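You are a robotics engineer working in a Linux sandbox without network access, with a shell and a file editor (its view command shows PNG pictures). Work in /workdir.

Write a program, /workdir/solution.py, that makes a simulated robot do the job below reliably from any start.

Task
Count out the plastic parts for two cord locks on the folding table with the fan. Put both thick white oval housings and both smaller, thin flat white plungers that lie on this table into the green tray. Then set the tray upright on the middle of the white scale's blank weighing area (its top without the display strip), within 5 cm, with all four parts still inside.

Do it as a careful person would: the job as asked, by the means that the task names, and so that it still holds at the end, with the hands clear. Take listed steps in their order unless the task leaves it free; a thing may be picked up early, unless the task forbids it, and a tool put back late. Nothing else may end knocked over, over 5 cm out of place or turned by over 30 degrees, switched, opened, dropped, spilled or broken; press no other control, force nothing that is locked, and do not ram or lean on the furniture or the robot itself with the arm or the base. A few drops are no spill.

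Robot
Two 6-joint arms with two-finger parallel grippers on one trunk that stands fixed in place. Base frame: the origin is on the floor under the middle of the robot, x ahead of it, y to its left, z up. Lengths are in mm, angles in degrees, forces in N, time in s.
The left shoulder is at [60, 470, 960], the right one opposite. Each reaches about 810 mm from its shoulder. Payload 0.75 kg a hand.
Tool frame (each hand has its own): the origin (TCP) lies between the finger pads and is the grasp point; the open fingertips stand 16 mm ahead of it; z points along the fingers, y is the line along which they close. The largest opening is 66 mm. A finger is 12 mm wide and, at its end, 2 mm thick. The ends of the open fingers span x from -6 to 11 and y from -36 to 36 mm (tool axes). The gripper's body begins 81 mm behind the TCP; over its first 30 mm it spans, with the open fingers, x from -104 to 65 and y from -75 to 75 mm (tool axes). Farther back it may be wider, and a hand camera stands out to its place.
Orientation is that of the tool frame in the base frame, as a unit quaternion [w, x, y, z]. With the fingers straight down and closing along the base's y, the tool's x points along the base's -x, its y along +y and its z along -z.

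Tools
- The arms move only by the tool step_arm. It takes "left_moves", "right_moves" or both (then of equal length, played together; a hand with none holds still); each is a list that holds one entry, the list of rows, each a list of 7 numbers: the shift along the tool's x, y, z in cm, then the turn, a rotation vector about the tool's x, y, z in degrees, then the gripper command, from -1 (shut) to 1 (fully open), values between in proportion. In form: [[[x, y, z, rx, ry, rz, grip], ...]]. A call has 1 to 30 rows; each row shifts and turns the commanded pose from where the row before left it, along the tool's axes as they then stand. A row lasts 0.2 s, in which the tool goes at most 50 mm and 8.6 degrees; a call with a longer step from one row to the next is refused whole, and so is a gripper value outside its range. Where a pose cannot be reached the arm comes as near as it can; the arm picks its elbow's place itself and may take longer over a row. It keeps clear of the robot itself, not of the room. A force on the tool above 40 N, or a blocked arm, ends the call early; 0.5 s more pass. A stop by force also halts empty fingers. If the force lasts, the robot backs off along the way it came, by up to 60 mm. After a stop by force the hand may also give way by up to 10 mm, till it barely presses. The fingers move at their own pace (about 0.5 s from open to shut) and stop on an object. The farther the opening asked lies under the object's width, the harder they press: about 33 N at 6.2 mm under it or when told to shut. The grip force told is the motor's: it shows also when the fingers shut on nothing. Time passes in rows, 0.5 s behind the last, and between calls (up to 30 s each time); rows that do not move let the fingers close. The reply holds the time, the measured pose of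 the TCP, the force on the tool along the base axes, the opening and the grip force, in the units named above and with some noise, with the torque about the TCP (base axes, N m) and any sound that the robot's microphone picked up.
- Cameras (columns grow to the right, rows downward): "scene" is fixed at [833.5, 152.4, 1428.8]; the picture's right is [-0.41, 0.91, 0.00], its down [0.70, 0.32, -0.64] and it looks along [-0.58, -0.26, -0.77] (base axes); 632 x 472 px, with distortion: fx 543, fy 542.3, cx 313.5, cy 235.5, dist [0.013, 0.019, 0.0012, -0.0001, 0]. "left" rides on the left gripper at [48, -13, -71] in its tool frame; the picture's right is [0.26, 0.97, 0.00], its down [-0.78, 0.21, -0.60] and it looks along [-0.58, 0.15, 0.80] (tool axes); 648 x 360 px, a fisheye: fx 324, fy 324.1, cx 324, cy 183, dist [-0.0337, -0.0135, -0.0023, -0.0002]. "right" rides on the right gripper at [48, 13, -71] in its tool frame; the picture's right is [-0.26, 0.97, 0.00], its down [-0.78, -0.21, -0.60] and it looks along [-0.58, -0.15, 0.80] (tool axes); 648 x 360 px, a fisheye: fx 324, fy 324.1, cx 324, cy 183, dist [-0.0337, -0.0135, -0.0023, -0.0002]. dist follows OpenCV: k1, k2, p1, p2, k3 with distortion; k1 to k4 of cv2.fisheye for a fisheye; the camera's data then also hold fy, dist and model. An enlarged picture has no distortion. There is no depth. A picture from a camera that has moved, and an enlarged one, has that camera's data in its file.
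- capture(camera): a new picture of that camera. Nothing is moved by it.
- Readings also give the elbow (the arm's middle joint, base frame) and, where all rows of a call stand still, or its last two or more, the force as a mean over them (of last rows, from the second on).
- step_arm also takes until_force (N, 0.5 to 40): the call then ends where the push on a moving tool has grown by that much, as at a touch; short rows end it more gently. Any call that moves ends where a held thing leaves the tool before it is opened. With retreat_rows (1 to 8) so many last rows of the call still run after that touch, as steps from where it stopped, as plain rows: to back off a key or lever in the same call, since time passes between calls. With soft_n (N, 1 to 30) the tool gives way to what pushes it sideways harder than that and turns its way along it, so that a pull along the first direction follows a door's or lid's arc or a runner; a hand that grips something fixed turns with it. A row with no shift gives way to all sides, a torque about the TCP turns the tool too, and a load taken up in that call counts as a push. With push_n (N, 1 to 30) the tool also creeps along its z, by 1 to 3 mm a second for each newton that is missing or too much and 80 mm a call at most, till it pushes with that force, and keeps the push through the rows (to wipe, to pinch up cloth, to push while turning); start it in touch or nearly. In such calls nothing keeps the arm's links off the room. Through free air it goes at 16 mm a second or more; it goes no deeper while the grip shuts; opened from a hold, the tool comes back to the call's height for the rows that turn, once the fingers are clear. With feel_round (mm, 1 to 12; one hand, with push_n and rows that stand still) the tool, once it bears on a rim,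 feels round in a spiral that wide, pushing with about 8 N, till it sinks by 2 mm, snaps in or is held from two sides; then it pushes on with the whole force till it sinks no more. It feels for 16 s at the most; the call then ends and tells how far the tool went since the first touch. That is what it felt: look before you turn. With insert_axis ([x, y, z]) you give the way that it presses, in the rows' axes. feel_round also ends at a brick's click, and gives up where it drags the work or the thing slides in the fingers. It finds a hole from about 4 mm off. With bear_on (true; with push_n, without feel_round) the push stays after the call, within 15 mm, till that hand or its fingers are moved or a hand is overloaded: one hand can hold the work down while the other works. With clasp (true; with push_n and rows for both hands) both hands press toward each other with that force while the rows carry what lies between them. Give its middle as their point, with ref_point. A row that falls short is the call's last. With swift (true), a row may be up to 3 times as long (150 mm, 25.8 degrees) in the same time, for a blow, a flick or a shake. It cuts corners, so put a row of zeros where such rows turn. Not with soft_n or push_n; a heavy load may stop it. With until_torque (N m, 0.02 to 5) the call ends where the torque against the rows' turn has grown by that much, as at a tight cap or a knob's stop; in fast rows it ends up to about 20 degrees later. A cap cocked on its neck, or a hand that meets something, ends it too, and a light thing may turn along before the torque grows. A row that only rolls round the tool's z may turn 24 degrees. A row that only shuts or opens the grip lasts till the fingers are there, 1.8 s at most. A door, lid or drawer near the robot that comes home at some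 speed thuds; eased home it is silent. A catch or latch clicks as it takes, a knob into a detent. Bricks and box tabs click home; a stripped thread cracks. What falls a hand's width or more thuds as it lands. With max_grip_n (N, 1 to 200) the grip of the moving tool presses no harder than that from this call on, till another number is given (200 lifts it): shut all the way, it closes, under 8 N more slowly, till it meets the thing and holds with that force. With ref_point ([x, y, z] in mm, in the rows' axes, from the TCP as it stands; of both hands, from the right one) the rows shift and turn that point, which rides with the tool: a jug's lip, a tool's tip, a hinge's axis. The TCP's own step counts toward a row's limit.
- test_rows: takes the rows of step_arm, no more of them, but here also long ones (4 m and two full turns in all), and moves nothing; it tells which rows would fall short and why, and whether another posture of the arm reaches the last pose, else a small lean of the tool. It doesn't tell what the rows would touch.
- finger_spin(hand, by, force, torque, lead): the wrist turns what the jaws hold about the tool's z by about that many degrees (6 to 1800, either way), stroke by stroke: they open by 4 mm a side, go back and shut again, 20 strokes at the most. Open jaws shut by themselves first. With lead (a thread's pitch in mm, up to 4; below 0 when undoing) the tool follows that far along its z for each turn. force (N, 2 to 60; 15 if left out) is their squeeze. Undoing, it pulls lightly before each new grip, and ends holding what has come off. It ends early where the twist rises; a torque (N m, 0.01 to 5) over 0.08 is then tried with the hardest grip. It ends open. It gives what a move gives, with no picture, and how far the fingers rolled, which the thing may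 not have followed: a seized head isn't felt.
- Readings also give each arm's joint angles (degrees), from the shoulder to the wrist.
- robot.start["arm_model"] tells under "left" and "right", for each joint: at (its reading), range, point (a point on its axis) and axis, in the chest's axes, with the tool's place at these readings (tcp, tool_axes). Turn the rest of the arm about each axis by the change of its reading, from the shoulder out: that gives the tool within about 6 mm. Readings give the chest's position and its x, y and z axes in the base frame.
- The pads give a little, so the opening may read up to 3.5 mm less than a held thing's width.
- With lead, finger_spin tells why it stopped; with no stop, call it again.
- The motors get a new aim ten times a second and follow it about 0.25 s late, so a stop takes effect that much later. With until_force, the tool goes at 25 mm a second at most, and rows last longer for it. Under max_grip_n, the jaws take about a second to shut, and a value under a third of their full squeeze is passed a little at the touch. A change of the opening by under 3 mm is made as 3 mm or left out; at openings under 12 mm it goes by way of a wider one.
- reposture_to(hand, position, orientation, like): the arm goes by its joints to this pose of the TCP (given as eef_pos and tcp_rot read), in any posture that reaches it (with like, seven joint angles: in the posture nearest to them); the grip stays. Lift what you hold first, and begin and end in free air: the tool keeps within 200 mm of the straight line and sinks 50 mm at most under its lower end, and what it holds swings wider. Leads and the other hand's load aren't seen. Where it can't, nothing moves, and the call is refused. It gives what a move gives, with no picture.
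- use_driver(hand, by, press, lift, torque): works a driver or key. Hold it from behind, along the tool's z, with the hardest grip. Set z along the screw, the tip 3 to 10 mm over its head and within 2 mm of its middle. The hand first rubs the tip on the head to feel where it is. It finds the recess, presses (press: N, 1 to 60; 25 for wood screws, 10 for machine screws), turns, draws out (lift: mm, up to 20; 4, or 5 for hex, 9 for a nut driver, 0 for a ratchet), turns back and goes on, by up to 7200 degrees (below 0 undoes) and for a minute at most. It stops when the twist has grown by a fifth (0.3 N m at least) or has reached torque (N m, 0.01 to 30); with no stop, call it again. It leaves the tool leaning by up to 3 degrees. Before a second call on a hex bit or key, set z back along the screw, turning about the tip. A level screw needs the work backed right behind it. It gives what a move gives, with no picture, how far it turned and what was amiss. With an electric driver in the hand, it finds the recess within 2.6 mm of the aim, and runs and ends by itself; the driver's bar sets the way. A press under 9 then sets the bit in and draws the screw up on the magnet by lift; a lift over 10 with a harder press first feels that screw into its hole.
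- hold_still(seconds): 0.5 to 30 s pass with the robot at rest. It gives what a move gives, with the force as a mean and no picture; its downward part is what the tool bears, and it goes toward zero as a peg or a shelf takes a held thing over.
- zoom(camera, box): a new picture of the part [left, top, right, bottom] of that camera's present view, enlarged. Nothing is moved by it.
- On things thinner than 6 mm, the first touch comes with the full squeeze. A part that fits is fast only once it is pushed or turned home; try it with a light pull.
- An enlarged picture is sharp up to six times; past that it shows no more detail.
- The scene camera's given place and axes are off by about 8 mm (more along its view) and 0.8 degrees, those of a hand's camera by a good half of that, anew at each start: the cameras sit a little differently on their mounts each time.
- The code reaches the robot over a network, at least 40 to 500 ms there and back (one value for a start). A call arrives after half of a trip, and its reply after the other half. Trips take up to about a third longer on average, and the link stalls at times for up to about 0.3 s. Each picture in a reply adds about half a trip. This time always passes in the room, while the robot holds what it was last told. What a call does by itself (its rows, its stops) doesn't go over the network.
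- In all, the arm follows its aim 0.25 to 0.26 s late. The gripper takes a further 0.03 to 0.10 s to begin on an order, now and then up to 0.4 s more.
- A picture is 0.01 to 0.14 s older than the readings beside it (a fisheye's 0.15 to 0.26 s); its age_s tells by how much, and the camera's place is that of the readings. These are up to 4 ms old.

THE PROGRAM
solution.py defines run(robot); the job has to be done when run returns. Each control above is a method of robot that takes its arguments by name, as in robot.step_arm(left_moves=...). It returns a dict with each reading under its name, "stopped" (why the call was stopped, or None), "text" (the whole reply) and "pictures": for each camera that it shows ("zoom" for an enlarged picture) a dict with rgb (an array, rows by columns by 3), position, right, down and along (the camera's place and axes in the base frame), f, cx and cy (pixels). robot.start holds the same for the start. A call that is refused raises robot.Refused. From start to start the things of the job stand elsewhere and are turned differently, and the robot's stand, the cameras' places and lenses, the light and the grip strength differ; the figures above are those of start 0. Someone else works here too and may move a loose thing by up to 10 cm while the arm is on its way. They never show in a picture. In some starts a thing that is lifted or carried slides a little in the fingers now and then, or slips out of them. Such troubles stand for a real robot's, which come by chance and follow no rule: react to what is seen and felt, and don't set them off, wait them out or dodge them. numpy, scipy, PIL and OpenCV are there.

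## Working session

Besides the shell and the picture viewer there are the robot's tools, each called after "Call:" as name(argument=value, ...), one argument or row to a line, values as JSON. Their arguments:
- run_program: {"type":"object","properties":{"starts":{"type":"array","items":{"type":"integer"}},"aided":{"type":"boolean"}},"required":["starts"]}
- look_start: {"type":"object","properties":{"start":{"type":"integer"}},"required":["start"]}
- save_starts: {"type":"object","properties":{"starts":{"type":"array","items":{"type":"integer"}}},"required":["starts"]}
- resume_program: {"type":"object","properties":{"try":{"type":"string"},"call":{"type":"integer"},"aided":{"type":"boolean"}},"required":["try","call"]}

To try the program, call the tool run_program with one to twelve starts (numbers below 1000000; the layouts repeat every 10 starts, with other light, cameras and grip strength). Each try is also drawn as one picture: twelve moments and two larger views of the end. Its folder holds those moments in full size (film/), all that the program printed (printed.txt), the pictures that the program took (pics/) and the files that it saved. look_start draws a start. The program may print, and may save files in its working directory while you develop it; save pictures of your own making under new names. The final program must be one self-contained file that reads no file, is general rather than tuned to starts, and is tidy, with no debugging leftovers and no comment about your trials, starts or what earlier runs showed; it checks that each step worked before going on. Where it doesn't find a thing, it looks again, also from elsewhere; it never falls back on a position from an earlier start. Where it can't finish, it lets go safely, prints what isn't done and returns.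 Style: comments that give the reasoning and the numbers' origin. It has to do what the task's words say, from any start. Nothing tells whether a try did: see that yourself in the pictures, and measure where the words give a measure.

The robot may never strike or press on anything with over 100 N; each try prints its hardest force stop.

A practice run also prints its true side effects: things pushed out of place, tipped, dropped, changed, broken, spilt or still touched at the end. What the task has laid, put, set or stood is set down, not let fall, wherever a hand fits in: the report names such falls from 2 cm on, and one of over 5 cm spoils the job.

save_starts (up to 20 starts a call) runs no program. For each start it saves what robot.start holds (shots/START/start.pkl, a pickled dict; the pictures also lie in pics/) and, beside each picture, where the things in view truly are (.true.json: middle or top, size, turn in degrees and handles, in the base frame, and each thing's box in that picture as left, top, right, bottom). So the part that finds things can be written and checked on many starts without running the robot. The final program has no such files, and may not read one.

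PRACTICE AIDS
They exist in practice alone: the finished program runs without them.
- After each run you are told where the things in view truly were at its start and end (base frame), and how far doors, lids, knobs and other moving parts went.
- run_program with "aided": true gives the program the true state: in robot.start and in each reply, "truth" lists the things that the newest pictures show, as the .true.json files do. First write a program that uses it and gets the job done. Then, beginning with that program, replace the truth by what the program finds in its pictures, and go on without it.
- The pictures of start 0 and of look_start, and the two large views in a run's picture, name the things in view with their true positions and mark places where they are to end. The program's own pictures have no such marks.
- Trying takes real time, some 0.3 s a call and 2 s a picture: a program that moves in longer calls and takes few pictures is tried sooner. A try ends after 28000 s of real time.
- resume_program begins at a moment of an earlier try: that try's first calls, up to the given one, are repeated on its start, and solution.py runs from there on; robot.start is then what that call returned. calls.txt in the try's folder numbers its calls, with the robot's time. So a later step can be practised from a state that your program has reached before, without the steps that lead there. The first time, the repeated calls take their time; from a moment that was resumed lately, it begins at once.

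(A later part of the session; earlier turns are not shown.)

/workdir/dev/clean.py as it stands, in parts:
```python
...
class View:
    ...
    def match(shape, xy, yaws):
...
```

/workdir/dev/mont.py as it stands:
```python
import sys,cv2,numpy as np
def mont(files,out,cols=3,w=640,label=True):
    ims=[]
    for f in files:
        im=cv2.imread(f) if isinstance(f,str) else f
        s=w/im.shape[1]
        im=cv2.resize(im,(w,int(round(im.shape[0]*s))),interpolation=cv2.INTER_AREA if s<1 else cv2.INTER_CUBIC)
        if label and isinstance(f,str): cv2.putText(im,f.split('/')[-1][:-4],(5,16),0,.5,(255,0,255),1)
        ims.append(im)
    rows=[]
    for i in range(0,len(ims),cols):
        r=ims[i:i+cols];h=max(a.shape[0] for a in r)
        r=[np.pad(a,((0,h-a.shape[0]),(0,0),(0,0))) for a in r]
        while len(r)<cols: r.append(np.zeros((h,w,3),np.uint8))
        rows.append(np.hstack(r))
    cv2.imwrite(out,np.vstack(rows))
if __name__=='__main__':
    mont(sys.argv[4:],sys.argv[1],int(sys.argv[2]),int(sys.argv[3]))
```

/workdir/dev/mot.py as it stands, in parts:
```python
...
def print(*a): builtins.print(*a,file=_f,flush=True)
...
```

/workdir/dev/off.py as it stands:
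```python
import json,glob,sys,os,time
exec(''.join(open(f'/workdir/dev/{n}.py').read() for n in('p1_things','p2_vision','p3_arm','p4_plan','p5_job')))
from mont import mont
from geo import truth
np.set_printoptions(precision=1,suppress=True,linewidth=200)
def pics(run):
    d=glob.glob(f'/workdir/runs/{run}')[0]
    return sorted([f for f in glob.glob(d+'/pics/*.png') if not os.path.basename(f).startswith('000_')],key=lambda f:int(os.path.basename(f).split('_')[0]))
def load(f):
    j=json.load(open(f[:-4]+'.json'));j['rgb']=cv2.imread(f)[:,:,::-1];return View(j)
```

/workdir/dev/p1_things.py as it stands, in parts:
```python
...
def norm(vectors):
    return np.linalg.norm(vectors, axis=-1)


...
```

```bash
cd /workdir/dev; python3 - <<'E'
import json
j=json.load(open('/workdir/shots/2/pics/'+[f for f in __import__('os').listdir('/workdir/shots/2/pics') if 'scene.true' in f][0]))
print(json.dumps(j)[:1500])
E
for s in 1 3 6; do echo == $s; grep -n -A32 '>> grasp_tray' ../runs/009_start$s/log.txt | cut -c1-200 | grep -v find_parts | head -30; done
```

```text
{"time_s": 0.0, "things": [{"name": "cord lock housing", "centre": [276.0, -88.0, 704.0], "size": [24.0, 16.0, 8.0], "yaw": -84.0, "tilt": 0, "foot_top_z": [700.0, 708.0], "box": [316, 329, 334, 344]}, {"name": "pass tray", "top": [463.0, -114.0, 704.0], "size": [122.0, 92.0], "yaw": -85.0}, {"name": "cord lock plunger", "centre": [378.0, -61.0, 702.0], "size": [18.0, 14.0, 4.0], "yaw": 173.0, "tilt": 0, "foot_top_z": [700.0, 703.0], "box": [356, 286, 370, 296]}, {"name": "cord lock housing", "centre": [344.0, -206.0, 704.0], "size": [24.0, 16.0, 8.0], "yaw": -66.0, "tilt": 0, "foot_top_z": [700.0, 708.0], "box": [422, 351, 442, 365]}, {"name": "cord lock plunger", "centre": [357.0, -161.0, 702.0], "size": [18.0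, 14.0, 4.0], "yaw": 165.0, "tilt": 0, "foot_top_z": [700.0, 703.0], "box": [402, 330, 418, 341]}, {"name": "green parts tray", "centre": [463.0, -114.0, 717.0], "size": [140.0, 110.0, 35.0], "yaw": -85.0, "tilt": 0, "foot_top_z": [700.0, 735.0], "box": [371, 227, 495, 315]}, {"name": "kitchen scale pan", "top": [488.0, 140.0, 718.0], "size": [146.0, 140.0], "yaw": -90.0}, {"name": "kitchen scale tare button", "centre": [384.0, 85.0, 719.0], "handles": [[384.0, 85.0, 720.0]], "moves": "slides", "axis": [0.0, 0.0, -1.0], "now": -0.0, "shut_open": [0.0, 2.0], "box": [288, 231, 300, 239]}, {"name": "kitchen scale", "centre": [470.0, 140.0, 709.0], "size": [170.0, 220.0, 18.0], "yaw": -90.0, "tilt": 0, "foot_top_z": [700.0, 718.0], "box": [229, 161, 386, 249]}, {"name": "d
== 1
230:>> grasp_tray  left [270 0 -1 12 12.0] call 196 t=273
231-   move left P([394.3  21.4 802. ] h-0 t17) err [-0.3  2.9 -3.5] F [-0.1  1.1  5.1] via P([426.4 100.6 836. ] h-51 t6)
232-   find_outline pic62 -> tray(413,-66 y-196 b0 s0.23 err[  8 -22])
233-   move left P([424.8 -15.7 749.4] h-14 t17) err [ 1.5 -2.2  2. ] F [-15.3  18.8   3.5] via P([409.3   4.3 773.9] h-8 t16)
234-   find_outline pic63 -> tray(407,-53 y-184 b0 s0.33 err[ 2 -8])
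235-   move left P([408.9  -2.  744.6] h-2 t17) err [-2.   1.6 -4.2] F [ 14.1 -18.3  -7.1] 
236-   move left P([415.2  -9.2 713. ] h-2 t17) err [-1.  -1.8  4.7] F [-8.1 12.4  6.5] 
237-   TRUTH moved green parts tray [405.0, -45.0, 717.0] -> [406.0, -49.0, 719.0] -1.0
238-   grip left 0 -> 1.7 P([414.8 -11.9 718. ] h-2 t17)
239-   TRUTH moved green parts tray [406.0, -49.0, 719.0] -> [405.0, -45.0, 747.0] -1.0
240-   move left P([415.2  -9.2 751. ] h-2 t17) err [-0.9  1.4 -4.7] F [ 13.  -17.8  -9.4] 
241-   follow -> None
242-   TRUTH moved green parts tray [405.0, -45.0, 747.0] -> [495.0, 130.0, 756.0] -1.0
243-   move left P([509.7 172.9 751. ] h-2 t17) err [-0.5 -1.4  0.8] F [15.  -9.7 -8. ] 
244-   follow -> None
245-   TRUTH moved green parts tray [495.0, 130.0, 756.0] -> [495.0, 132.0, 747.0] -1.0
246-   move left P([509.7 172.9 741. ] h-2 t17) err [-0.   1.   2.1] F [ 4.3 -1.8  5.1] 
247-   TRUTH moved green parts tray [495.0, 132.0, 747.0] -> [494.0, 133.0, 743.0] -1.0
248-   TRUTH moved green parts tray [494.0, 133.0, 743.0] -> [497.0, 131.0, 742.0] -1.0
249-   TRUTH moved green parts tray [499.0, 130.0, 741.0] -> [496.0, 131.0, 738.0] -1.0
250-   touch left [743.1, 739.3, 738.4, 738.1, 734.7, 734.7, 734.6, 734.4] xyerr [ 1.1 -0.6] z 734.5 F [ 7.9 -3.1  5.2]
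251-   grip left 14 -> 13.9 P([509.  172.8 733.7] h-2 t17)
252-   grip left 28 -> 27.7 P([508.7 173.  733.3] h-2 t17)
253-   move left P([499.2 183.4 779.1] h-2 t17) err [ 1.1 -2.2  0.4] F [13.8 -9.9 -7.9] 
254->> next_step  call 217 t=307
255->> look_into_tray  call 218 t=308
256->> inspect  tray(501,129 y-184 b18 s0.33 err[ 4 -2]) 260 call 218 t=308
257-   cheapest -> C(0.0 left P([436.4 150.  852.6] h-38 t0)   st511)
258-   move left P([436.4 150.  852.6] h-38 t0) err [ 0.3 -0.3 -0.4] F [-7.7  7.1 -6. ] via P([468.  166.3 815.7] h-20 t9)
259-   find_outline pic64 -> tray(512,123 y-186 b18 s0.33 err[15 -8])
== 3
263:>> grasp_tray  left [90 0 -1 0 12.0] call 224 t=293
264-   move left P([435.7  69.  803.5] h-2 t12) err [-0.6  2.8  1.5] F [-13.   12.2   3.2] via P([423.4 129.1 849.1] h-18 t5)
265-   find_outline pic68 -> tray(438,7 y-4 b0 s0.36 err[4 1])
266-   move left P([442.6  59.  749.7] h-4 t12) err [ 0.3 -2.1  1.4] F [-13.3  13.5   4.4] via P([438.8  65.4 777.3] h-3 t12)
267-   find_outline pic69 -> tray(436,7 y-4 b0 s0.39 err[2 1])
268-   move left P([439.5  57.9 744.8] h-4 t12) err [ 0.7 -0.3 -0.5] F [ 3.8 -1.8  4.7] 
269-   move left P([439.   51.1 712.5] h-4 t12) err [ 1.3 -0.7 -0.9] F [-14.2  14.4   5.8] 
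270-   TRUTH moved green parts tray [434.0, 6.0, 717.0] -> [433.0, 2.0, 720.0] 178.0
271-   grip left 0 -> 1.8 P([440.7  49.4 711. ] h-5 t12)
272-   TRUTH moved green parts tray [433.0, 2.0, 720.0] -> [428.0, 5.0, 756.0] 178.0
273-   move left P([439.   51.1 750.5] h-4 t12) err [-3.   0.9 -3.8] F [ 15.1 -14.6  -8.4] 
274-   find_outline pic70 -> scale(467,188 y2 b0 s0.48 err[-3 -2])
275-   follow -> None
276-   TRUTH moved green parts tray [428.0, 5.0, 756.0] -> [496.0, 184.0, 761.0] 179.0
277-   move left P([503.4 233.1 750.5] h-4 t12) err [-0.1 -0.5  1.3] F [12.8 -6.3 -8.5] 
278-   find_outline pic71 -> scale(466,192 y2 b0 s0.61 err[-4  2])
279-   follow -> None
280-   TRUTH moved green parts tray [496.0, 184.0, 761.0] -> [492.0, 187.0, 750.0] 179.0
281-   move left P([503.4 233.1 740.5] h-4 t12) err [-4.   2.8  0.9] F [-8.3  3.2  4.4] 
282-   TRUTH moved green parts tray [492.0, 187.0, 750.0] -> [495.0, 186.0, 749.0] 178.0
283-   TRUTH moved green parts tray [495.0, 186.0, 749.0] -> [498.0, 184.0, 748.0] 178.0
284-   TRUTH moved green parts tray [499.0, 184.0, 747.0] -> [496.0, 185.0, 745.0] 179.0
285-   TRUTH moved green parts tray [496.0, 185.0, 745.0] -> [495.0, 185.0, 741.0] 179.0
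286-   touch left [741.4, 740.8, 739.4, 738.5, 736.1, 732.5, 731.1, 730.6, 730.1, 730.1] xyerr [ 2.6 -1.7] z 730.1 F [ 9.9 -3.   8.1]
287-   TRUTH moved green parts tray [499.0, 183.0, 739.0] -> [499.0, 183.0, 735.0] 179.0
288-   grip left 14 -> 13.6 P([504.6 231.7 728.6] h-4 t12)
289-   grip left 28 -> 27.6 P([504.3 232.3 727.1] h-5 t12)
290-   move left P([504.7 242.2 774.1] h-5 t12) err [-0.7 -0.9 -2. ] F [16.1 -7.  -8.3] 
291->> next_step  call 249 t=323
292-   move left P([504.1 241.4 778. ] h-5 t12) err [-2.1  1.1  0.2] F [ 2.8 -1.5 -8.7] 
== 6
222:>> grasp_tray  left [90 0 1 22 20.0] call 184 t=209
223-   move left P([435.8  -5.  796. ] h-110 t29) err [-0.1  2.4 -2.7] F [ 4.  -3.6  5.2] via P([454.1 106.4 844.9] h-84 t10)
224-   find_outline pic57 -> tray(502,-47 y78 b0 s0.61 err[2 0])
225-   move left P([450.1 -30.3 748.1] h-110 t29) err [ 0.3  0.6 -1.2] F [-13.5  17.4   6. ] via P([442.9 -16.5 770.7] h-110 t29)
226-   find_outline pic58 -> tray(503,-50 y78 b0 s0.53 err[ 4 -3])
227-   move left P([452.7 -35.5 743.7] h-110 t29) err [-0.3 -0.5 -0.1] F [-14.1  19.1   5.4] 
228-   move left P([460.4 -49.8 715. ] h-110 t29) err [ 0.1  0.2 -0.1] F [-17.2  21.6   6.6] 
229-   TRUTH moved green parts tray [499.0, -47.0, 717.0] -> [510.0, -51.0, 727.0] -106.0
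230-   grip left 0 -> 1.8 P([460.8 -49.6 714.8] h-110 t29)
231-   TRUTH moved green parts tray [510.0, -51.0, 727.0] -> [508.0, -50.0, 756.0] -105.0
232-   move left P([457.6 -49.2 752.1] h-107 t25) err [ 0.  -0.4 -1.1] F [-13.6  14.4  -0.9] 
233-   find_outline pic59 -> scale(534,78 y-75 b0 s0.12 err[  14 -112])
234-   follow -> None
235-   TRUTH moved green parts tray [509.0, -50.0, 756.0] -> [529.0, 188.0, 756.0] -106.0
236-   move left P([480.1 193.3 752.1] h-107 t25) err [-2.2 -3.1 -0.1] F [15.1 -8.5 -8.2] 
237-   find_outline pic60 -> scale(488,174 y6 b0 s0.40 err[-32 -16])
238-   follow -> None
239-   TRUTH moved green parts tray [529.0, 188.0, 756.0] -> [532.0, 191.0, 749.0] -106.0
240-   move left P([480.1 193.3 742.1] h-107 t25) err [ 1.4 -0.3  1.9] F [ 2.4 -1.9  5.2] 
241-   TRUTH moved green parts tray [533.0, 191.0, 748.0] -> [532.0, 192.0, 745.0] -106.0
242-   touch left [744.1, 742.7, 740.6, 737.8, 736.3, 734.8, 733.8, 733.1, 733.2] xyerr [ 2.4 -1.1] z 733.2 F [-0.6  0.3  6.7]
243-   TRUTH moved green parts tray [533.0, 190.0, 739.0] -> [534.0, 190.0, 735.0] -105.0
244-   grip left 14 -> 13.8 P([481.6 193.  731.6] h-107 t25)
245-   grip left 28 -> 27.8 P([481.2 192.7 731.3] h-107 t25)
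246-   move left P([475.5 212.2 774.8] h-107 t25) err [-1.  -2.5 -0.6] F [13.6 -6.6 -9.6] 
247->> next_step  call 208 t=239
248-   move left P([474.5 209.7 778. ] h-107 t25) err [-1.   1.2 -1.3] F [10.2 -5.8 -9. ] 
249->> look_into_tray  call 210 t=241
250->> inspect  tray(525,192 y78 b18 s0.53 err[-9  2]) 260 call 210 t=241
251-   cheapest -> C(0.0 left P([465.4 203.9 868.7] h-31 t0)   st506)
```

```bash
cd /workdir/dev; python3 - <<'E'
import glob,re,numpy as np
E=[];T=[]
for d in sorted(glob.glob('/workdir/runs/00[7-9]*/log.txt')):
    for l in open(d):
        m=re.match(r'\s+move (\w+) (P\(.*?\)) err \[(.*?)\]',l)
        if m: E.append(np.linalg.norm(np.array(m[3].split(),float)))
        m=re.match(r'\s+touch \w+ (\[.*?\])',l)
        if m: T.append(eval(m[1]))
print(len(E),np.percentile(E,[50,90,99]),np.sort(E)[-12:].round(1))
print(len(T),sorted(round(float(np.ptp(t[-3:])),1) for t in T))
# stalls in mid-air
print(sorted(round(min(float(np.ptp(t[i:i+3])) for i in range(len(t)-4) if t[i+2]-t[-1]>1.5),1) for t in T if len(t)>5 and t[2]-t[-1]>1.5))
E
grep -n '>> \|!!\|TRUTH\|follow' ../runs/009_start5/log.txt | grep -v 'look_into\|next_step\|inspect\|watch' | cut -c1-150 | head -90; for s in 1 3 5 6; do tail -7 ../runs/009_start$s/log.txt | grep find_outline; done
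```

```text
727 [ 3.19687347  7.96329077 13.05530047] [11.9 12.1 12.4 12.9 13.1 13.7 13.7 15.5 17.5 18.  29.  35.5]
59 [0.0, 0.0, 0.0, 0.0, 0.0, 0.0, 0.1, 0.1, 0.1, 0.1, 0.1, 0.1, 0.1, 0.1, 0.1, 0.1, 0.1, 0.1, 0.1, 0.1, 0.1, 0.2, 0.2, 0.2, 0.2, 0.2, 0.2, 0.2, 0.2, 0.2, 0.3, 0.3, 0.3, 0.3, 0.3, 0.3, 0.3, 0.3, 0.3, 0.4, 0.4, 0.4, 0.4, 0.4, 0.4, 0.4, 0.5, 0.5, 0.5, 0.5, 0.5, 0.5, 0.5, 0.6, 0.7, 1.8, 3.6, 8.8, 9.1]
[0.3, 0.3, 0.7, 0.7, 1.1, 1.1, 1.1, 1.2, 1.4, 1.4, 1.8, 1.9, 2.0, 2.0, 2.1, 2.2, 2.4, 2.4, 2.5, 2.5, 2.6, 2.6, 2.6, 2.7, 2.7, 2.9, 2.9, 2.9, 3.0, 3.0, 3.1, 3.2, 3.4, 3.4, 3.5, 3.5, 3.5, 3.6, 3.6, 3.6, 3.7, 4.0, 4.0, 4.0, 4.0, 4.1, 4.1, 4.8, 5.0, 5.4, 6.7, 10.7]
2:>> survey  call 0 t=0
45:>> search  call 15 t=32
47:>> fetch  housing(296,78 y77 b0 s0.90 err[ -5 -15]) call 17 t=32
52:>> choose_grasp  right housing(296,78 y77 b0 s0.90 err[ -5 -15])  call 20 t=38
56:   follow -> None
59:>> pick  C(4.3 right P([300.1  94.8 700. ] h81 t20) 16  st550) call 23 t=44
68:>> lay_in_tray  C(4.3 right P([300.1  94.8 700. ] h81 t20) 16  st550)  call 39 t=63
73:   follow -> None
76:   TRUTH moved green parts tray [464.0, -31.0, 717.0] -> [464.0, -36.0, 717.0] 86.0
79:   TRUTH moved green parts tray [464.0, -36.0, 717.0] -> [460.0, -39.0, 717.0] 86.0
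88:>> search  call 60 t=95
90:>> fetch  plunger(378,-64 y238 b0 s0.90 err[ -9 -11]) call 62 t=95
95:>> choose_grasp  right plunger(378,-64 y238 b0 s0.90 err[ -9 -11])  call 65 t=103
100:   follow -> None
104:>> pick  C(9.3 right P([389.  -49.5 700. ] h-18 t30) 19  st513) call 69 t=109
108:!! SETBACK the part no longer lies as it did
118:>> search  call 78 t=132
120:>> fetch  plunger(378,-64 y238 b0 s0.90 err[ -9 -11]) call 80 t=132
125:>> choose_grasp  right plunger(378,-64 y238 b0 s0.90 err[ -9 -11])  call 83 t=140
130:   follow -> None
134:>> pick  C(3.5 right P([389.5 -49.5 700. ] h152 t20) 18  st530) call 87 t=145
143:>> lay_in_tray  C(3.5 right P([389.5 -49.5 700. ] h152 t20) 18  st530)  call 101 t=169
148:   follow -> None
161:>> search  call 121 t=202
168:>> fetch  housing(459,-162 y54 b0 s0.80 err[ 6 -9]) call 129 t=202
173:>> choose_grasp  right housing(459,-162 y54 b0 s0.80 err[ 6 -9])  call 132 t=214
177:   follow -> None
181:>> pick  C(3.9 right P([ 446.2 -145.3  700. ] h54 t30) 16  st411) call 135 t=219
190:>> lay_in_tray  C(3.9 right P([ 446.2 -145.3  700. ] h54 t30) 16  st411)  call 153 t=241
196:   follow -> None
198:   TRUTH moved green parts tray [462.0, -41.0, 717.0] -> [465.0, -40.0, 717.0] 85.0
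199:!! STOP/SOUND call 163 stopped in row 1 (right hand): the held thing left the tool; the commanded pose is now the measured one []
200:   TRUTH moved green parts tray [465.0, -40.0, 717.0] -> [490.0, -109.0, 717.0] 98.0
201:!! SETBACK stopped in row 1 (right hand): the held thing left the tool; the commanded pose is now the measured one
216:>> search  call 172 t=273
222:>> fetch  plunger(361,-198 y98 b0 s0.83 err[  3 -14]) call 179 t=273
227:>> choose_grasp  right plunger(361,-198 y98 b0 s0.83 err[  3 -14])  call 182 t=284
232:   follow -> None
235:>> pick  C(0.7 right P([ 362.7 -183.   700. ] h8 t10) 18  st394) call 186 t=290
244:>> lay_in_tray  C(0.7 right P([ 362.7 -183.   700. ] h8 t10) 18  st394)  call 203 t=312
250:   follow -> None
253:   TRUTH moved green parts tray [492.0, -108.0, 717.0] -> [494.0, -111.0, 717.0] 99.0
256:   TRUTH moved green parts tray [494.0, -111.0, 717.0] -> [491.0, -114.0, 717.0] 99.0
264:>> search  call 222 t=336
353:>> carry_tray  call 309 t=439
361:>> choose_tray_move  call 312 t=449
366:>> grasp_tray  left [0 15 -1 22 20.0] call 314 t=449
373:   TRUTH moved green parts tray [491.0, -114.0, 717.0] -> [492.0, -123.0, 728.0] 99.0
375:   TRUTH moved green parts tray [492.0, -123.0, 728.0] -> [496.0, -116.0, 749.0] 100.0
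378:   follow -> None
379:!! STOP/SOUND call 324 stopped in row 3 (left hand): the force on the tool passed its limit at 40 N (the readings are from after the stop); the co
380:   TRUTH moved green parts tray [496.0, -116.0, 749.0] -> [491.0, -103.0, 735.0] 100.0
381:!! SETBACK stopped in row 3 (left hand): the force on the tool passed its limit at 40 N (the readings are from after the stop); the commanded pose
383:   TRUTH moved green parts tray [491.0, -103.0, 735.0] -> [489.0, -103.0, 724.0] 100.0
384:   TRUTH moved green parts tray [490.0, -104.0, 725.0] -> [489.0, -104.0, 720.0] 100.0
386:   TRUTH moved green parts tray [492.0, -103.0, 720.0] -> [491.0, -103.0, 717.0] 100.0
389:!! STOP/SOUND call 333 stopped in row 1 (left hand): the force on the tool passed its limit at 40 N (the readings are from after the stop); the co
390:!! SETBACK stopped in row 1 (left hand): the force on the tool passed its limit at 40 N (the readings are from after the stop); the commanded pose
406:!! SETBACK the tray is not where it was
408:>> survey  call 342 t=505
453:>> carry_tray  call 360 t=550
461:>> choose_tray_move  call 363 t=559
466:>> grasp_tray  left [180 15 -1 22 20.0] call 365 t=559
472:   TRUTH moved green parts tray [491.0, -103.0, 717.0] -> [493.0, -106.0, 717.0] 99.0
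474:   TRUTH moved green parts tray [493.0, -106.0, 717.0] -> [511.0, -108.0, 728.0] 113.0
476:   TRUTH moved green parts tray [511.0, -108.0, 728.0] -> [511.0, -105.0, 734.0] 113.0
479:   follow -> None
480:   TRUTH moved green parts tray [511.0, -105.0, 734.0] -> [487.0, 180.0, 758.0] 112.0
483:   follow -> None
484:   TRUTH moved green parts tray [487.0, 180.0, 758.0] -> [492.0, 182.0, 748.0] 112.0
486:   TRUTH moved green parts tray [493.0, 182.0, 745.0] -> [492.0, 182.0, 742.0] 112.0
487:   TRUTH moved green parts tray [492.0, 180.0, 740.0] -> [490.0, 181.0, 737.0] 112.0
   find_outline pic64 -> tray(512,123 y-186 b18 s0.33 err[15 -8])
   find_outline pic64 -> scale(509,128 y-3 b0 s0.42 err[ 39 -12])
   find_outline pic64 -> tray(512,123 y-184 b18 s0.35 err[15 -8])
   find_outline pic72 -> tray(501,188 y-3 b18 s0.37 err[2 5])
   find_outline pic72 -> scale(502,190 y-3 b0 s0.47 err[32  0])
   find_outline pic72 -> tray(501,188 y-3 b18 s0.37 err[2 5])
   find_outline pic171 -> tray(489,170 y-63 b18 s0.41 err[-4 -8])
   find_outline pic171 -> scale(464,186 y3 b0 s0.42 err[-6 -4])
   find_outline pic171 -> tray(489,170 y-63 b18 s0.41 err[-4 -8])
   find_outline pic61 -> tray(537,189 y78 b18 s0.39 err[ 3 -1])
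   find_outline pic61 -> scale(522,193 y3 b0 s0.41 err[2 3])
   find_outline pic61 -> tray(537,189 y78 b18 s0.39 err[ 3 -1])
```

```bash
cd /workdir; sed -n '68,82p;100,108p;190,215p;253,264p;394,407p;466,480p' runs/009_start5/log.txt | cut -c1-220
```

```text
>> lay_in_tray  C(4.3 right P([300.1  94.8 700. ] h81 t20) 16  st550)  call 39 t=63
   cheapest -> C(6.3 right P([486.  -28.1 703. ] h16 t24)   st547)
   move right P([295.9  97.2 750. ] h81 t21) err [-3.2 -4.1 -9.9] F [10.2 22.  -8.2] 
   move right P([486.  -28.1 750. ] h16 t24) err [0.8 4.  3.4] F [-14.  -18.1   4.8] via P([388.8  31.9 745. ] h49 t18)
   find_outline pic18 -> tray(484,-41 y90 b0 s0.48 err[ 20 -10])
   follow -> None
   move right P([486.  -28.1 715. ] h16 t24) err [ 1.3 -2.   3.4] F [2.6 3.8 3.8] 
   touch right [718.4, 714.1, 712.1, 709.9, 708.8, 709.1, 706.9, 706.8, 706.7, 706.7] xyerr [0.6 1.5] z 706.8 F [13.9 16.9  2.4]
   TRUTH moved green parts tray [464.0, -31.0, 717.0] -> [464.0, -36.0, 717.0] 86.0
   grip right 24 -> 24.1 P([485.6 -26.7 706.7] h16 t25)
>> next_step  call 54 t=83
   TRUTH moved green parts tray [464.0, -36.0, 717.0] -> [460.0, -39.0, 717.0] 86.0
   move right P([485.6 -26.7 760. ] h16 t25) err [-3.6 -4.  -9.9] F [11.9 15.1 -9. ] 
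>> look_into_tray  call 56 t=86
>> inspect  tray(464,-28 y88 b0 s0.49 err[ 4 12]) 260 call 56 t=86
   follow -> None
   find_outline pic25 -> tray(462,-28 y90 b0 s0.39 err[ 2 12])
   find_parts pic25 -> [plunger(389,-50 y242 b0 s0.93 err[2 3])]
   cheapest -> C(9.3 right P([389.  -49.5 700. ] h-18 t30) 19  st513)
>> pick  C(9.3 right P([389.  -49.5 700. ] h-18 t30) 19  st513) call 69 t=109
   move right P([360.5 -40.3 752. ] h-18 t30) err [-0.2 -1.6  1.1] F [2.4 3.  5. ] via P([355.3 -58.8 776.4] h18 t14)
   move right P([371.9 -44.  731.2] h-18 t30) err [-0.8 -1.8 -1.4] F [ -5.  -10.6   5.6] 
   find_parts pic28 -> [plunger(377,-34 y242 b0 s0.90 err[-10  19])]
!! SETBACK the part no longer lies as it did
>> lay_in_tray  C(3.9 right P([ 446.2 -145.3  700. ] h54 t30) 16  st411)  call 153 t=241
   cheapest -> C(9.5 right P([441. -50. 703.] h18 t10)   st541)
   move right P([ 441.9 -156.4  750. ] h54 t31) err [-3.3 -2.9 -3.6] F [  9.1   7.1 -11.4] 
   move right P([441. -50. 750.] h18 t10) err [-0.1 -0.6  0.5] F [-14.3 -16.8   3.2] via P([ 379.6 -104.8  748. ] h35 t19)
   find_outline pic57 -> tray(452,-50 y87 b0 s0.27 err[-9 -9])
   find_outline pic58 -> tray(482,-52 y90 b0 s0.52 err[ 21 -10])
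   follow -> None
   move right P([441. -50. 715.] h18 t10) err [ 0.2 -0.1  0. ] F [-12.9 -15.2   6.2] 
   TRUTH moved green parts tray [462.0, -41.0, 717.0] -> [465.0, -40.0, 717.0] 85.0
!! STOP/SOUND call 163 stopped in row 1 (right hand): the held thing left the tool; the commanded pose is now the measured one []
   TRUTH moved green parts tray [465.0, -40.0, 717.0] -> [490.0, -109.0, 717.0] 98.0
!! SETBACK stopped in row 1 (right hand): the held thing left the tool; the commanded pose is now the measured one
   touch right [715.0, 713.2, 712.1, 711.3, 713.1] xyerr [-2.  -0.7] z 709.2 F [-1.  -3.1  0.9]
>> next_step  call 163 t=255
   move right P([439.  -50.7 760. ] h17 t10) err [-1.2 -1.  -4.3] F [10.4 12.3 -7.8] 
>> look_into_tray  call 165 t=258
>> inspect  tray(449,-32 y90 b0 s0.34 err[-41  77]) 260 call 165 t=258
   cheapest -> C(0.3 right P([397.3 -65.7 849.6] h48 t0)   st542)
   move left P([265.1 289.7 933.1] h-70 t20) err [-1.8  1.1 -5.8] F [-11.7   4.4  -4.8] via P([264.4 288.8 935.9] h-68 t20)
   move right P([397.3 -65.7 849.6] h48 t0) err [ 0.9 -0.1 -0.2] F [ 0.1  0.4 -8.5] via P([417.3 -58.7 803. ] h33 t5)
   find_outline pic59 -> tray(496,-100 y100 b0 s0.37 err[ 6 10])
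   cheapest -> C(3.8 left P([414.6 -19.6 818.2] h-53 t20)   st540)
   move right P([ 265.2 -289.8  933.1] h50 t20) err [ 0.8 -0.   7. ] F [9.2 9.  0. ] via P([ 331.6 -177.8  891. ] h49 t10)
   move left P([414.6 -19.6 818.2] h-53 t20) err [ 0.3  1.5 -1.5] F [-14.9  20.6   0.2] via P([338.9 135.7 872.8] h-61 t19)
   find_outline pic60 -> tray(491,-116 y100 b0 s0.56 err[ 1 -7])
   find_parts pic61 -> [plunger(521,-78 y113 b3 s0.90 err[0 1]) housing(512,-128 y-4 b3 s0.89 err[ 2 -1]) housing(528,-146 y148 b3 s0.79 err[4 0])]
   TRUTH moved green parts tray [492.0, -108.0, 717.0] -> [494.0, -111.0, 717.0] 99.0
   grip right 27 -> 26.6 P([497.1 -93.7 704.8] h41 t18)
>> next_step  call 217 t=330
   TRUTH moved green parts tray [494.0, -111.0, 717.0] -> [491.0, -114.0, 717.0] 99.0
   move right P([497.1 -93.7 760. ] h41 t18) err [-2.9 -4.3 -6.8] F [13.1 12.3 -8.6] 
>> look_into_tray  call 219 t=333
>> inspect  tray(491,-116 y100 b0 s0.56 err[ 0 -2]) 260 call 219 t=333
   cheapest -> C(3.8 right P([ 397.9 -171.4  820.2] h39 t20)   st388)
   move right P([ 397.9 -171.4  820.2] h39 t20) err [1.5 1.1 3.6] F [ -1.1  -0.6 -10. ] via P([ 325.7 -135.2  787. ] h40 t18)
   find_outline pic78 -> tray(500,-104 y105 b0 s0.51 err[ 9 10])
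   find_parts pic79 -> [plunger(502,-94 y135 b3 s0.90 err[ 4 15]) plunger(524,-66 y116 b3 s0.89 err[ 3 17]) housing(533,-133 y159 b3 s0.81 err[ 8 17]) housing(516,-118 y0 b3 s0.79 err[ 5 16])]
>> search  call 222 t=336
   cheapest -> C(3.8 right P([ 398.3 -166.2  820.2] h40 t20)   st392)
   move left P([265.1 289.7 933.1] h-70 t20) err [ 1.5 -0.3  2.8] F [11.3 -8.9 -0.9] via P([366.  127.3 846.8] h-27 t19)
   move right P([ 398.3 -166.2  820.2] h40 t20) err [ -4.3  -2.5 -11.9] F [-8.  -9.6  4.1] via P([ 331.7 -228.   878.9] h57 t19)
   find_outline pic151 -> tray(500,-92 y105 b0 s0.55 err[ 9 11])
   cheapest -> C(3.8 left P([418.2 -13.1 818.2] h-52 t20)   st536)
   move right P([ 265.2 -289.8  933.1] h50 t20) err [3.4 2.2 5.6] F [10.2  9.2 -0.8] via P([ 329.6 -229.2  870.7] h45 t19)
   move left P([418.2 -13.1 818.2] h-52 t20) err [ -2.8   4.2 -12.1] F [-15.1  21.    1.5] via P([342.4 138.2 877.1] h-61 t21)
   find_outline pic152 -> tray(494,-112 y102 b0 s0.54 err[ 3 -8])
   cheapest -> C(3.9 right P([ 401.  -167.2  820.2] h40 t20)   st393)
   move left P([265.1 289.7 933.1] h-70 t20) err [-0.3 -2.5  6.1] F [11.3 -9.1 -0.1] via P([340.2 140.5 869.6] h-61 t19)
   move right P([ 401.  -167.2  820.2] h40 t20) err [-3.9 -1.7 -6.6] F [-8.1 -8.8  3. ] via P([ 334.8 -227.4  879.4] h45 t20)
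   find_outline pic153 -> tray(500,-92 y106 b0 s0.54 err[ 9 11])
!! SETBACK the tray is not where it was
>> next_step  call 342 t=505
>> grasp_tray  left [180 15 -1 22 20.0] call 365 t=559
   move left P([435.8 -35.8 796. ] h20 t29) err [3.1 4.7 1.4] F [-11.6  20.2   4.4] via P([424.1  81.1 844.7] h-9 t10)
   find_outline pic167 -> tray(491,-100 y-76 b0 s0.41 err[0 4])
   move left P([454.9 -37.5 748.1] h21 t29) err [-1.2  0.3 -0.7] F [-13.   19.3   6.6] via P([446.9 -34.3 772.7] h21 t29)
   find_outline pic168 -> tray(500,-102 y-64 b0 s0.27 err[9 0])
   move left P([454.2 -49.9 743.7] h33 t29) err [ 1.7 -1.7  0.7] F [-14.4  27.6   5.9] 
   TRUTH moved green parts tray [491.0, -103.0, 717.0] -> [493.0, -106.0, 717.0] 99.0
   move left P([469.8 -54.1 715. ] h33 t29) err [-1.1 -0.7 -0.6] F [-18.3  28.2   8. ] 
   TRUTH moved green parts tray [493.0, -106.0, 717.0] -> [511.0, -108.0, 728.0] 113.0
   grip left 0 -> 1.9 P([469.5 -55.2 714.3] h33 t30)
   TRUTH moved green parts tray [511.0, -108.0, 728.0] -> [511.0, -105.0, 734.0] 113.0
   move left P([468.6 -51.5 752.1] h30 t25) err [  0.8  -0.2 -29. ] F [-19.4  31.6   6.6] 
   find_outline pic169 -> scale(460,169 y0 b0 s0.51 err[-10 -21])
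   follow -> None
   TRUTH moved green parts tray [511.0, -105.0, 734.0] -> [487.0, 180.0, 758.0] 112.0
```

```bash
cd /workdir/dev; cat > v1.py <<'E'
from off import *
fs=[pics('009_start1')[63],pics('009_start3')[71],pics('009_start5')[170],pics('009_start6')[60],pics('009_start1')[61],pics('009_start1')[62]]
print(fs)
mont(fs,'/tmp/m.png',2,700)
E
python3 v1.py
```

```text
['/workdir/runs/009_start1/pics/250_left.png', '/workdir/runs/009_start3/pics/282_left.png', '/workdir/runs/009_start5/pics/430_left.png', '/workdir/runs/009_start6/pics/237_left.png', '/workdir/runs/009_start1/pics/226_left.png', '/workdir/runs/009_start1/pics/228_left.png']
```

View /tmp/m.png

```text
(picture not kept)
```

```bash
cd /workdir; sed -n '143,189p' runs/009_start5/log.txt | cut -c1-200; ls runs/009_start5; cat runs/009_start5/printed.txt; cd dev; cat > v1.py <<'E'
from off import *
P=pics('009_start5')
fs=[P[i-1] for i in (42,57,58,59,60,61)]
mont(fs,'/tmp/m.png',3,520)
E
python3 v1.py
```

```text
>> lay_in_tray  C(3.5 right P([389.5 -49.5 700. ] h152 t20) 18  st530)  call 101 t=169
   cheapest -> C(13.3 right P([481.  10. 703.] h49 t24)   st559)
   move right P([385.4 -40.  750. ] h152 t20) err [-1.7 -2.3 -6.3] F [10.3 18.8 -9. ] 
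   move right P([481.  10. 750.] h49 t24) err [0.4 2.3 3.7] F [-12.1 -12.7   4.5] via P([372.8 -18.4 746.5] h101 t17)
   find_outline pic40 -> tray(454,-48 y87 b0 s0.39 err[ -8 -10])
   follow -> None
   move right P([481.  10. 715.] h49 t24) err [2.1 0.9 5.1] F [2.7 2.4 4.6] 
   touch right [720.1, 715.8, 712.7, 710.4, 707.9, 705.8, 704.7, 705.0, 704.7] xyerr [0.6 2.2] z 704.6 F [13.9 16.6  3.5]
   grip right 27 -> 26.6 P([480.3  10.7 703.2] h48 t24)
>> next_step  call 115 t=189
   move right P([480.3  10.7 760. ] h48 t24) err [-0.8 -3.8 -7.5] F [16.  20.  -9.3] 
>> look_into_tray  call 117 t=192
>> inspect  tray(473,-26 y90 b0 s0.38 err[12 15]) 260 call 117 t=192
   cheapest -> C(1.6 left P([403.1  33.4 836. ] h-50 t10)   st531)
   move right P([ 265.2 -289.7  933.1] h60 t20) err [-1.4  2.1  5.3] F [10.   9.4 -0.8] via P([ 371.9 -141.6  842.9] h54 t21)
   move left P([403.1  33.4 836. ] h-50 t10) err [ -2.9   2.4 -10.6] F [-14.4  20.1  -0.1] via P([334.  161.2 887.6] h-60 t15)
   find_outline pic41 -> tray(462,-38 y88 b0 s0.53 err[2 3])
   find_parts pic42 -> [housing(493,-48 y15 b3 s0.93 err[0 0]) plunger(484,-0 y137 b3 s0.84 err[-2  0])]
>> search  call 121 t=202
   find_parts pic44 -> []
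   find_parts pic45 -> []
   find_parts pic46 -> []
   find_parts pic47 -> []
   find_parts pic49 -> []
   find_parts pic50 -> [housing(459,-162 y54 b0 s0.80 err[ 6 -9])]
>> fetch  housing(459,-162 y54 b0 s0.80 err[ 6 -9]) call 129 t=202
>> watch  tray(462,-38 y88 b0 s0.53 err[2 3]) right call 129 t=202
   move left P([265.1 289.7 933.1] h-65 t20) err [-1.5 -1.9  5.6] F [ 10.3 -10.7  -1. ] via P([332.6 162.8 879.2] h-58 t14)
   find_outline pic51 -> tray(482,-52 y90 b0 s0.53 err[ 21 -10])
   find_outline pic52 -> tray(452,-50 y86 b0 s0.63 err[-9 -9])
>> choose_grasp  right housing(459,-162 y54 b0 s0.80 err[ 6 -9])  call 132 t=214
   cheapest -> C(3.9 right P([ 393.9 -198.   783.7] h38 t20)   st363)
   move right P([ 393.9 -198.   783.7] h38 t20) err [-3.3 -3.  -5.4] F [-8.5 -7.7  5.5] via P([ 328.8 -242.9  861.1] h49 t21)
   find_outline pic54 -> tray(452,-52 y86 b0 s0.69 err[ -9 -10])
   follow -> None
   find_outline pic53 -> tray(449,-32 y90 b0 s0.34 err[-12   9])
   find_parts pic53 -> [housing(446,-145 y54 b0 s0.90 err[-7  8])]
   cheapest -> C(3.9 right P([ 446.2 -145.3  700. ] h54 t30) 16  st411)
>> pick  C(3.9 right P([ 446.2 -145.3  700. ] h54 t30) 16  st411) call 135 t=219
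   move right P([ 428.5 -169.6  752. ] h54 t30) err [-0.2  1.2  0.1] F [-8.4 -6.6  6. ] via P([ 409.5 -185.4  765. ] h46 t24)
   move right P([ 435.6 -159.9  731.2] h54 t30) err [ 0.6 -0.5  0.4] F [-8.1 -5.6  9.2] 
   find_parts pic55 -> [housing(439,-159 y54 b0 s0.80 err[-14  -6])]
   move right P([ 439.2 -159.3  714. ] h54 t30) err [-0.2  0.2 -0.9] F [-8.7 -4.9  9.4] 
   find_parts pic56 -> [plunger(440,-158 y55 b0 s0.75 err[-13  -5]!TYPE)]
   move right P([ 439.7 -157.8  711. ] h54 t30) err [ 0.5 -1.1  0.6] F [-8.6 -7.3  8. ] 
   touch right [711.6, 709.5, 707.7, 705.2, 703.5, 702.1, 701.1, 697.8, 696.2, 696.1, 695.9] xyerr [1.7 1.5] z 695.9 F [-3.5 -1.7  6.2]
   grip right 0 -> 13.7 P([ 441.9 -156.4  695.9] h54 t31)
calls.txt
film
film.png
log.txt
pics
printed.txt
solution.py
Setback: the part no longer lies as it did
Setback: stopped in row 1 (right hand): the held thing left the tool; the commanded pose is now the measured one
Setback: stopped in row 3 (left hand): the force on the tool passed its limit at 40 N (the readings are from after the stop); the commanded pose is now the measured one
Setback: stopped in row 1 (left hand): the force on the tool passed its limit at 40 N (the readings are from after the stop); the commanded pose is now the measured one
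Setback: the tray is not where it was
Done: the tray stands on the scale with the four parts in it.
calls 397 pics 172 sim 611 real 825 cpu 113
```

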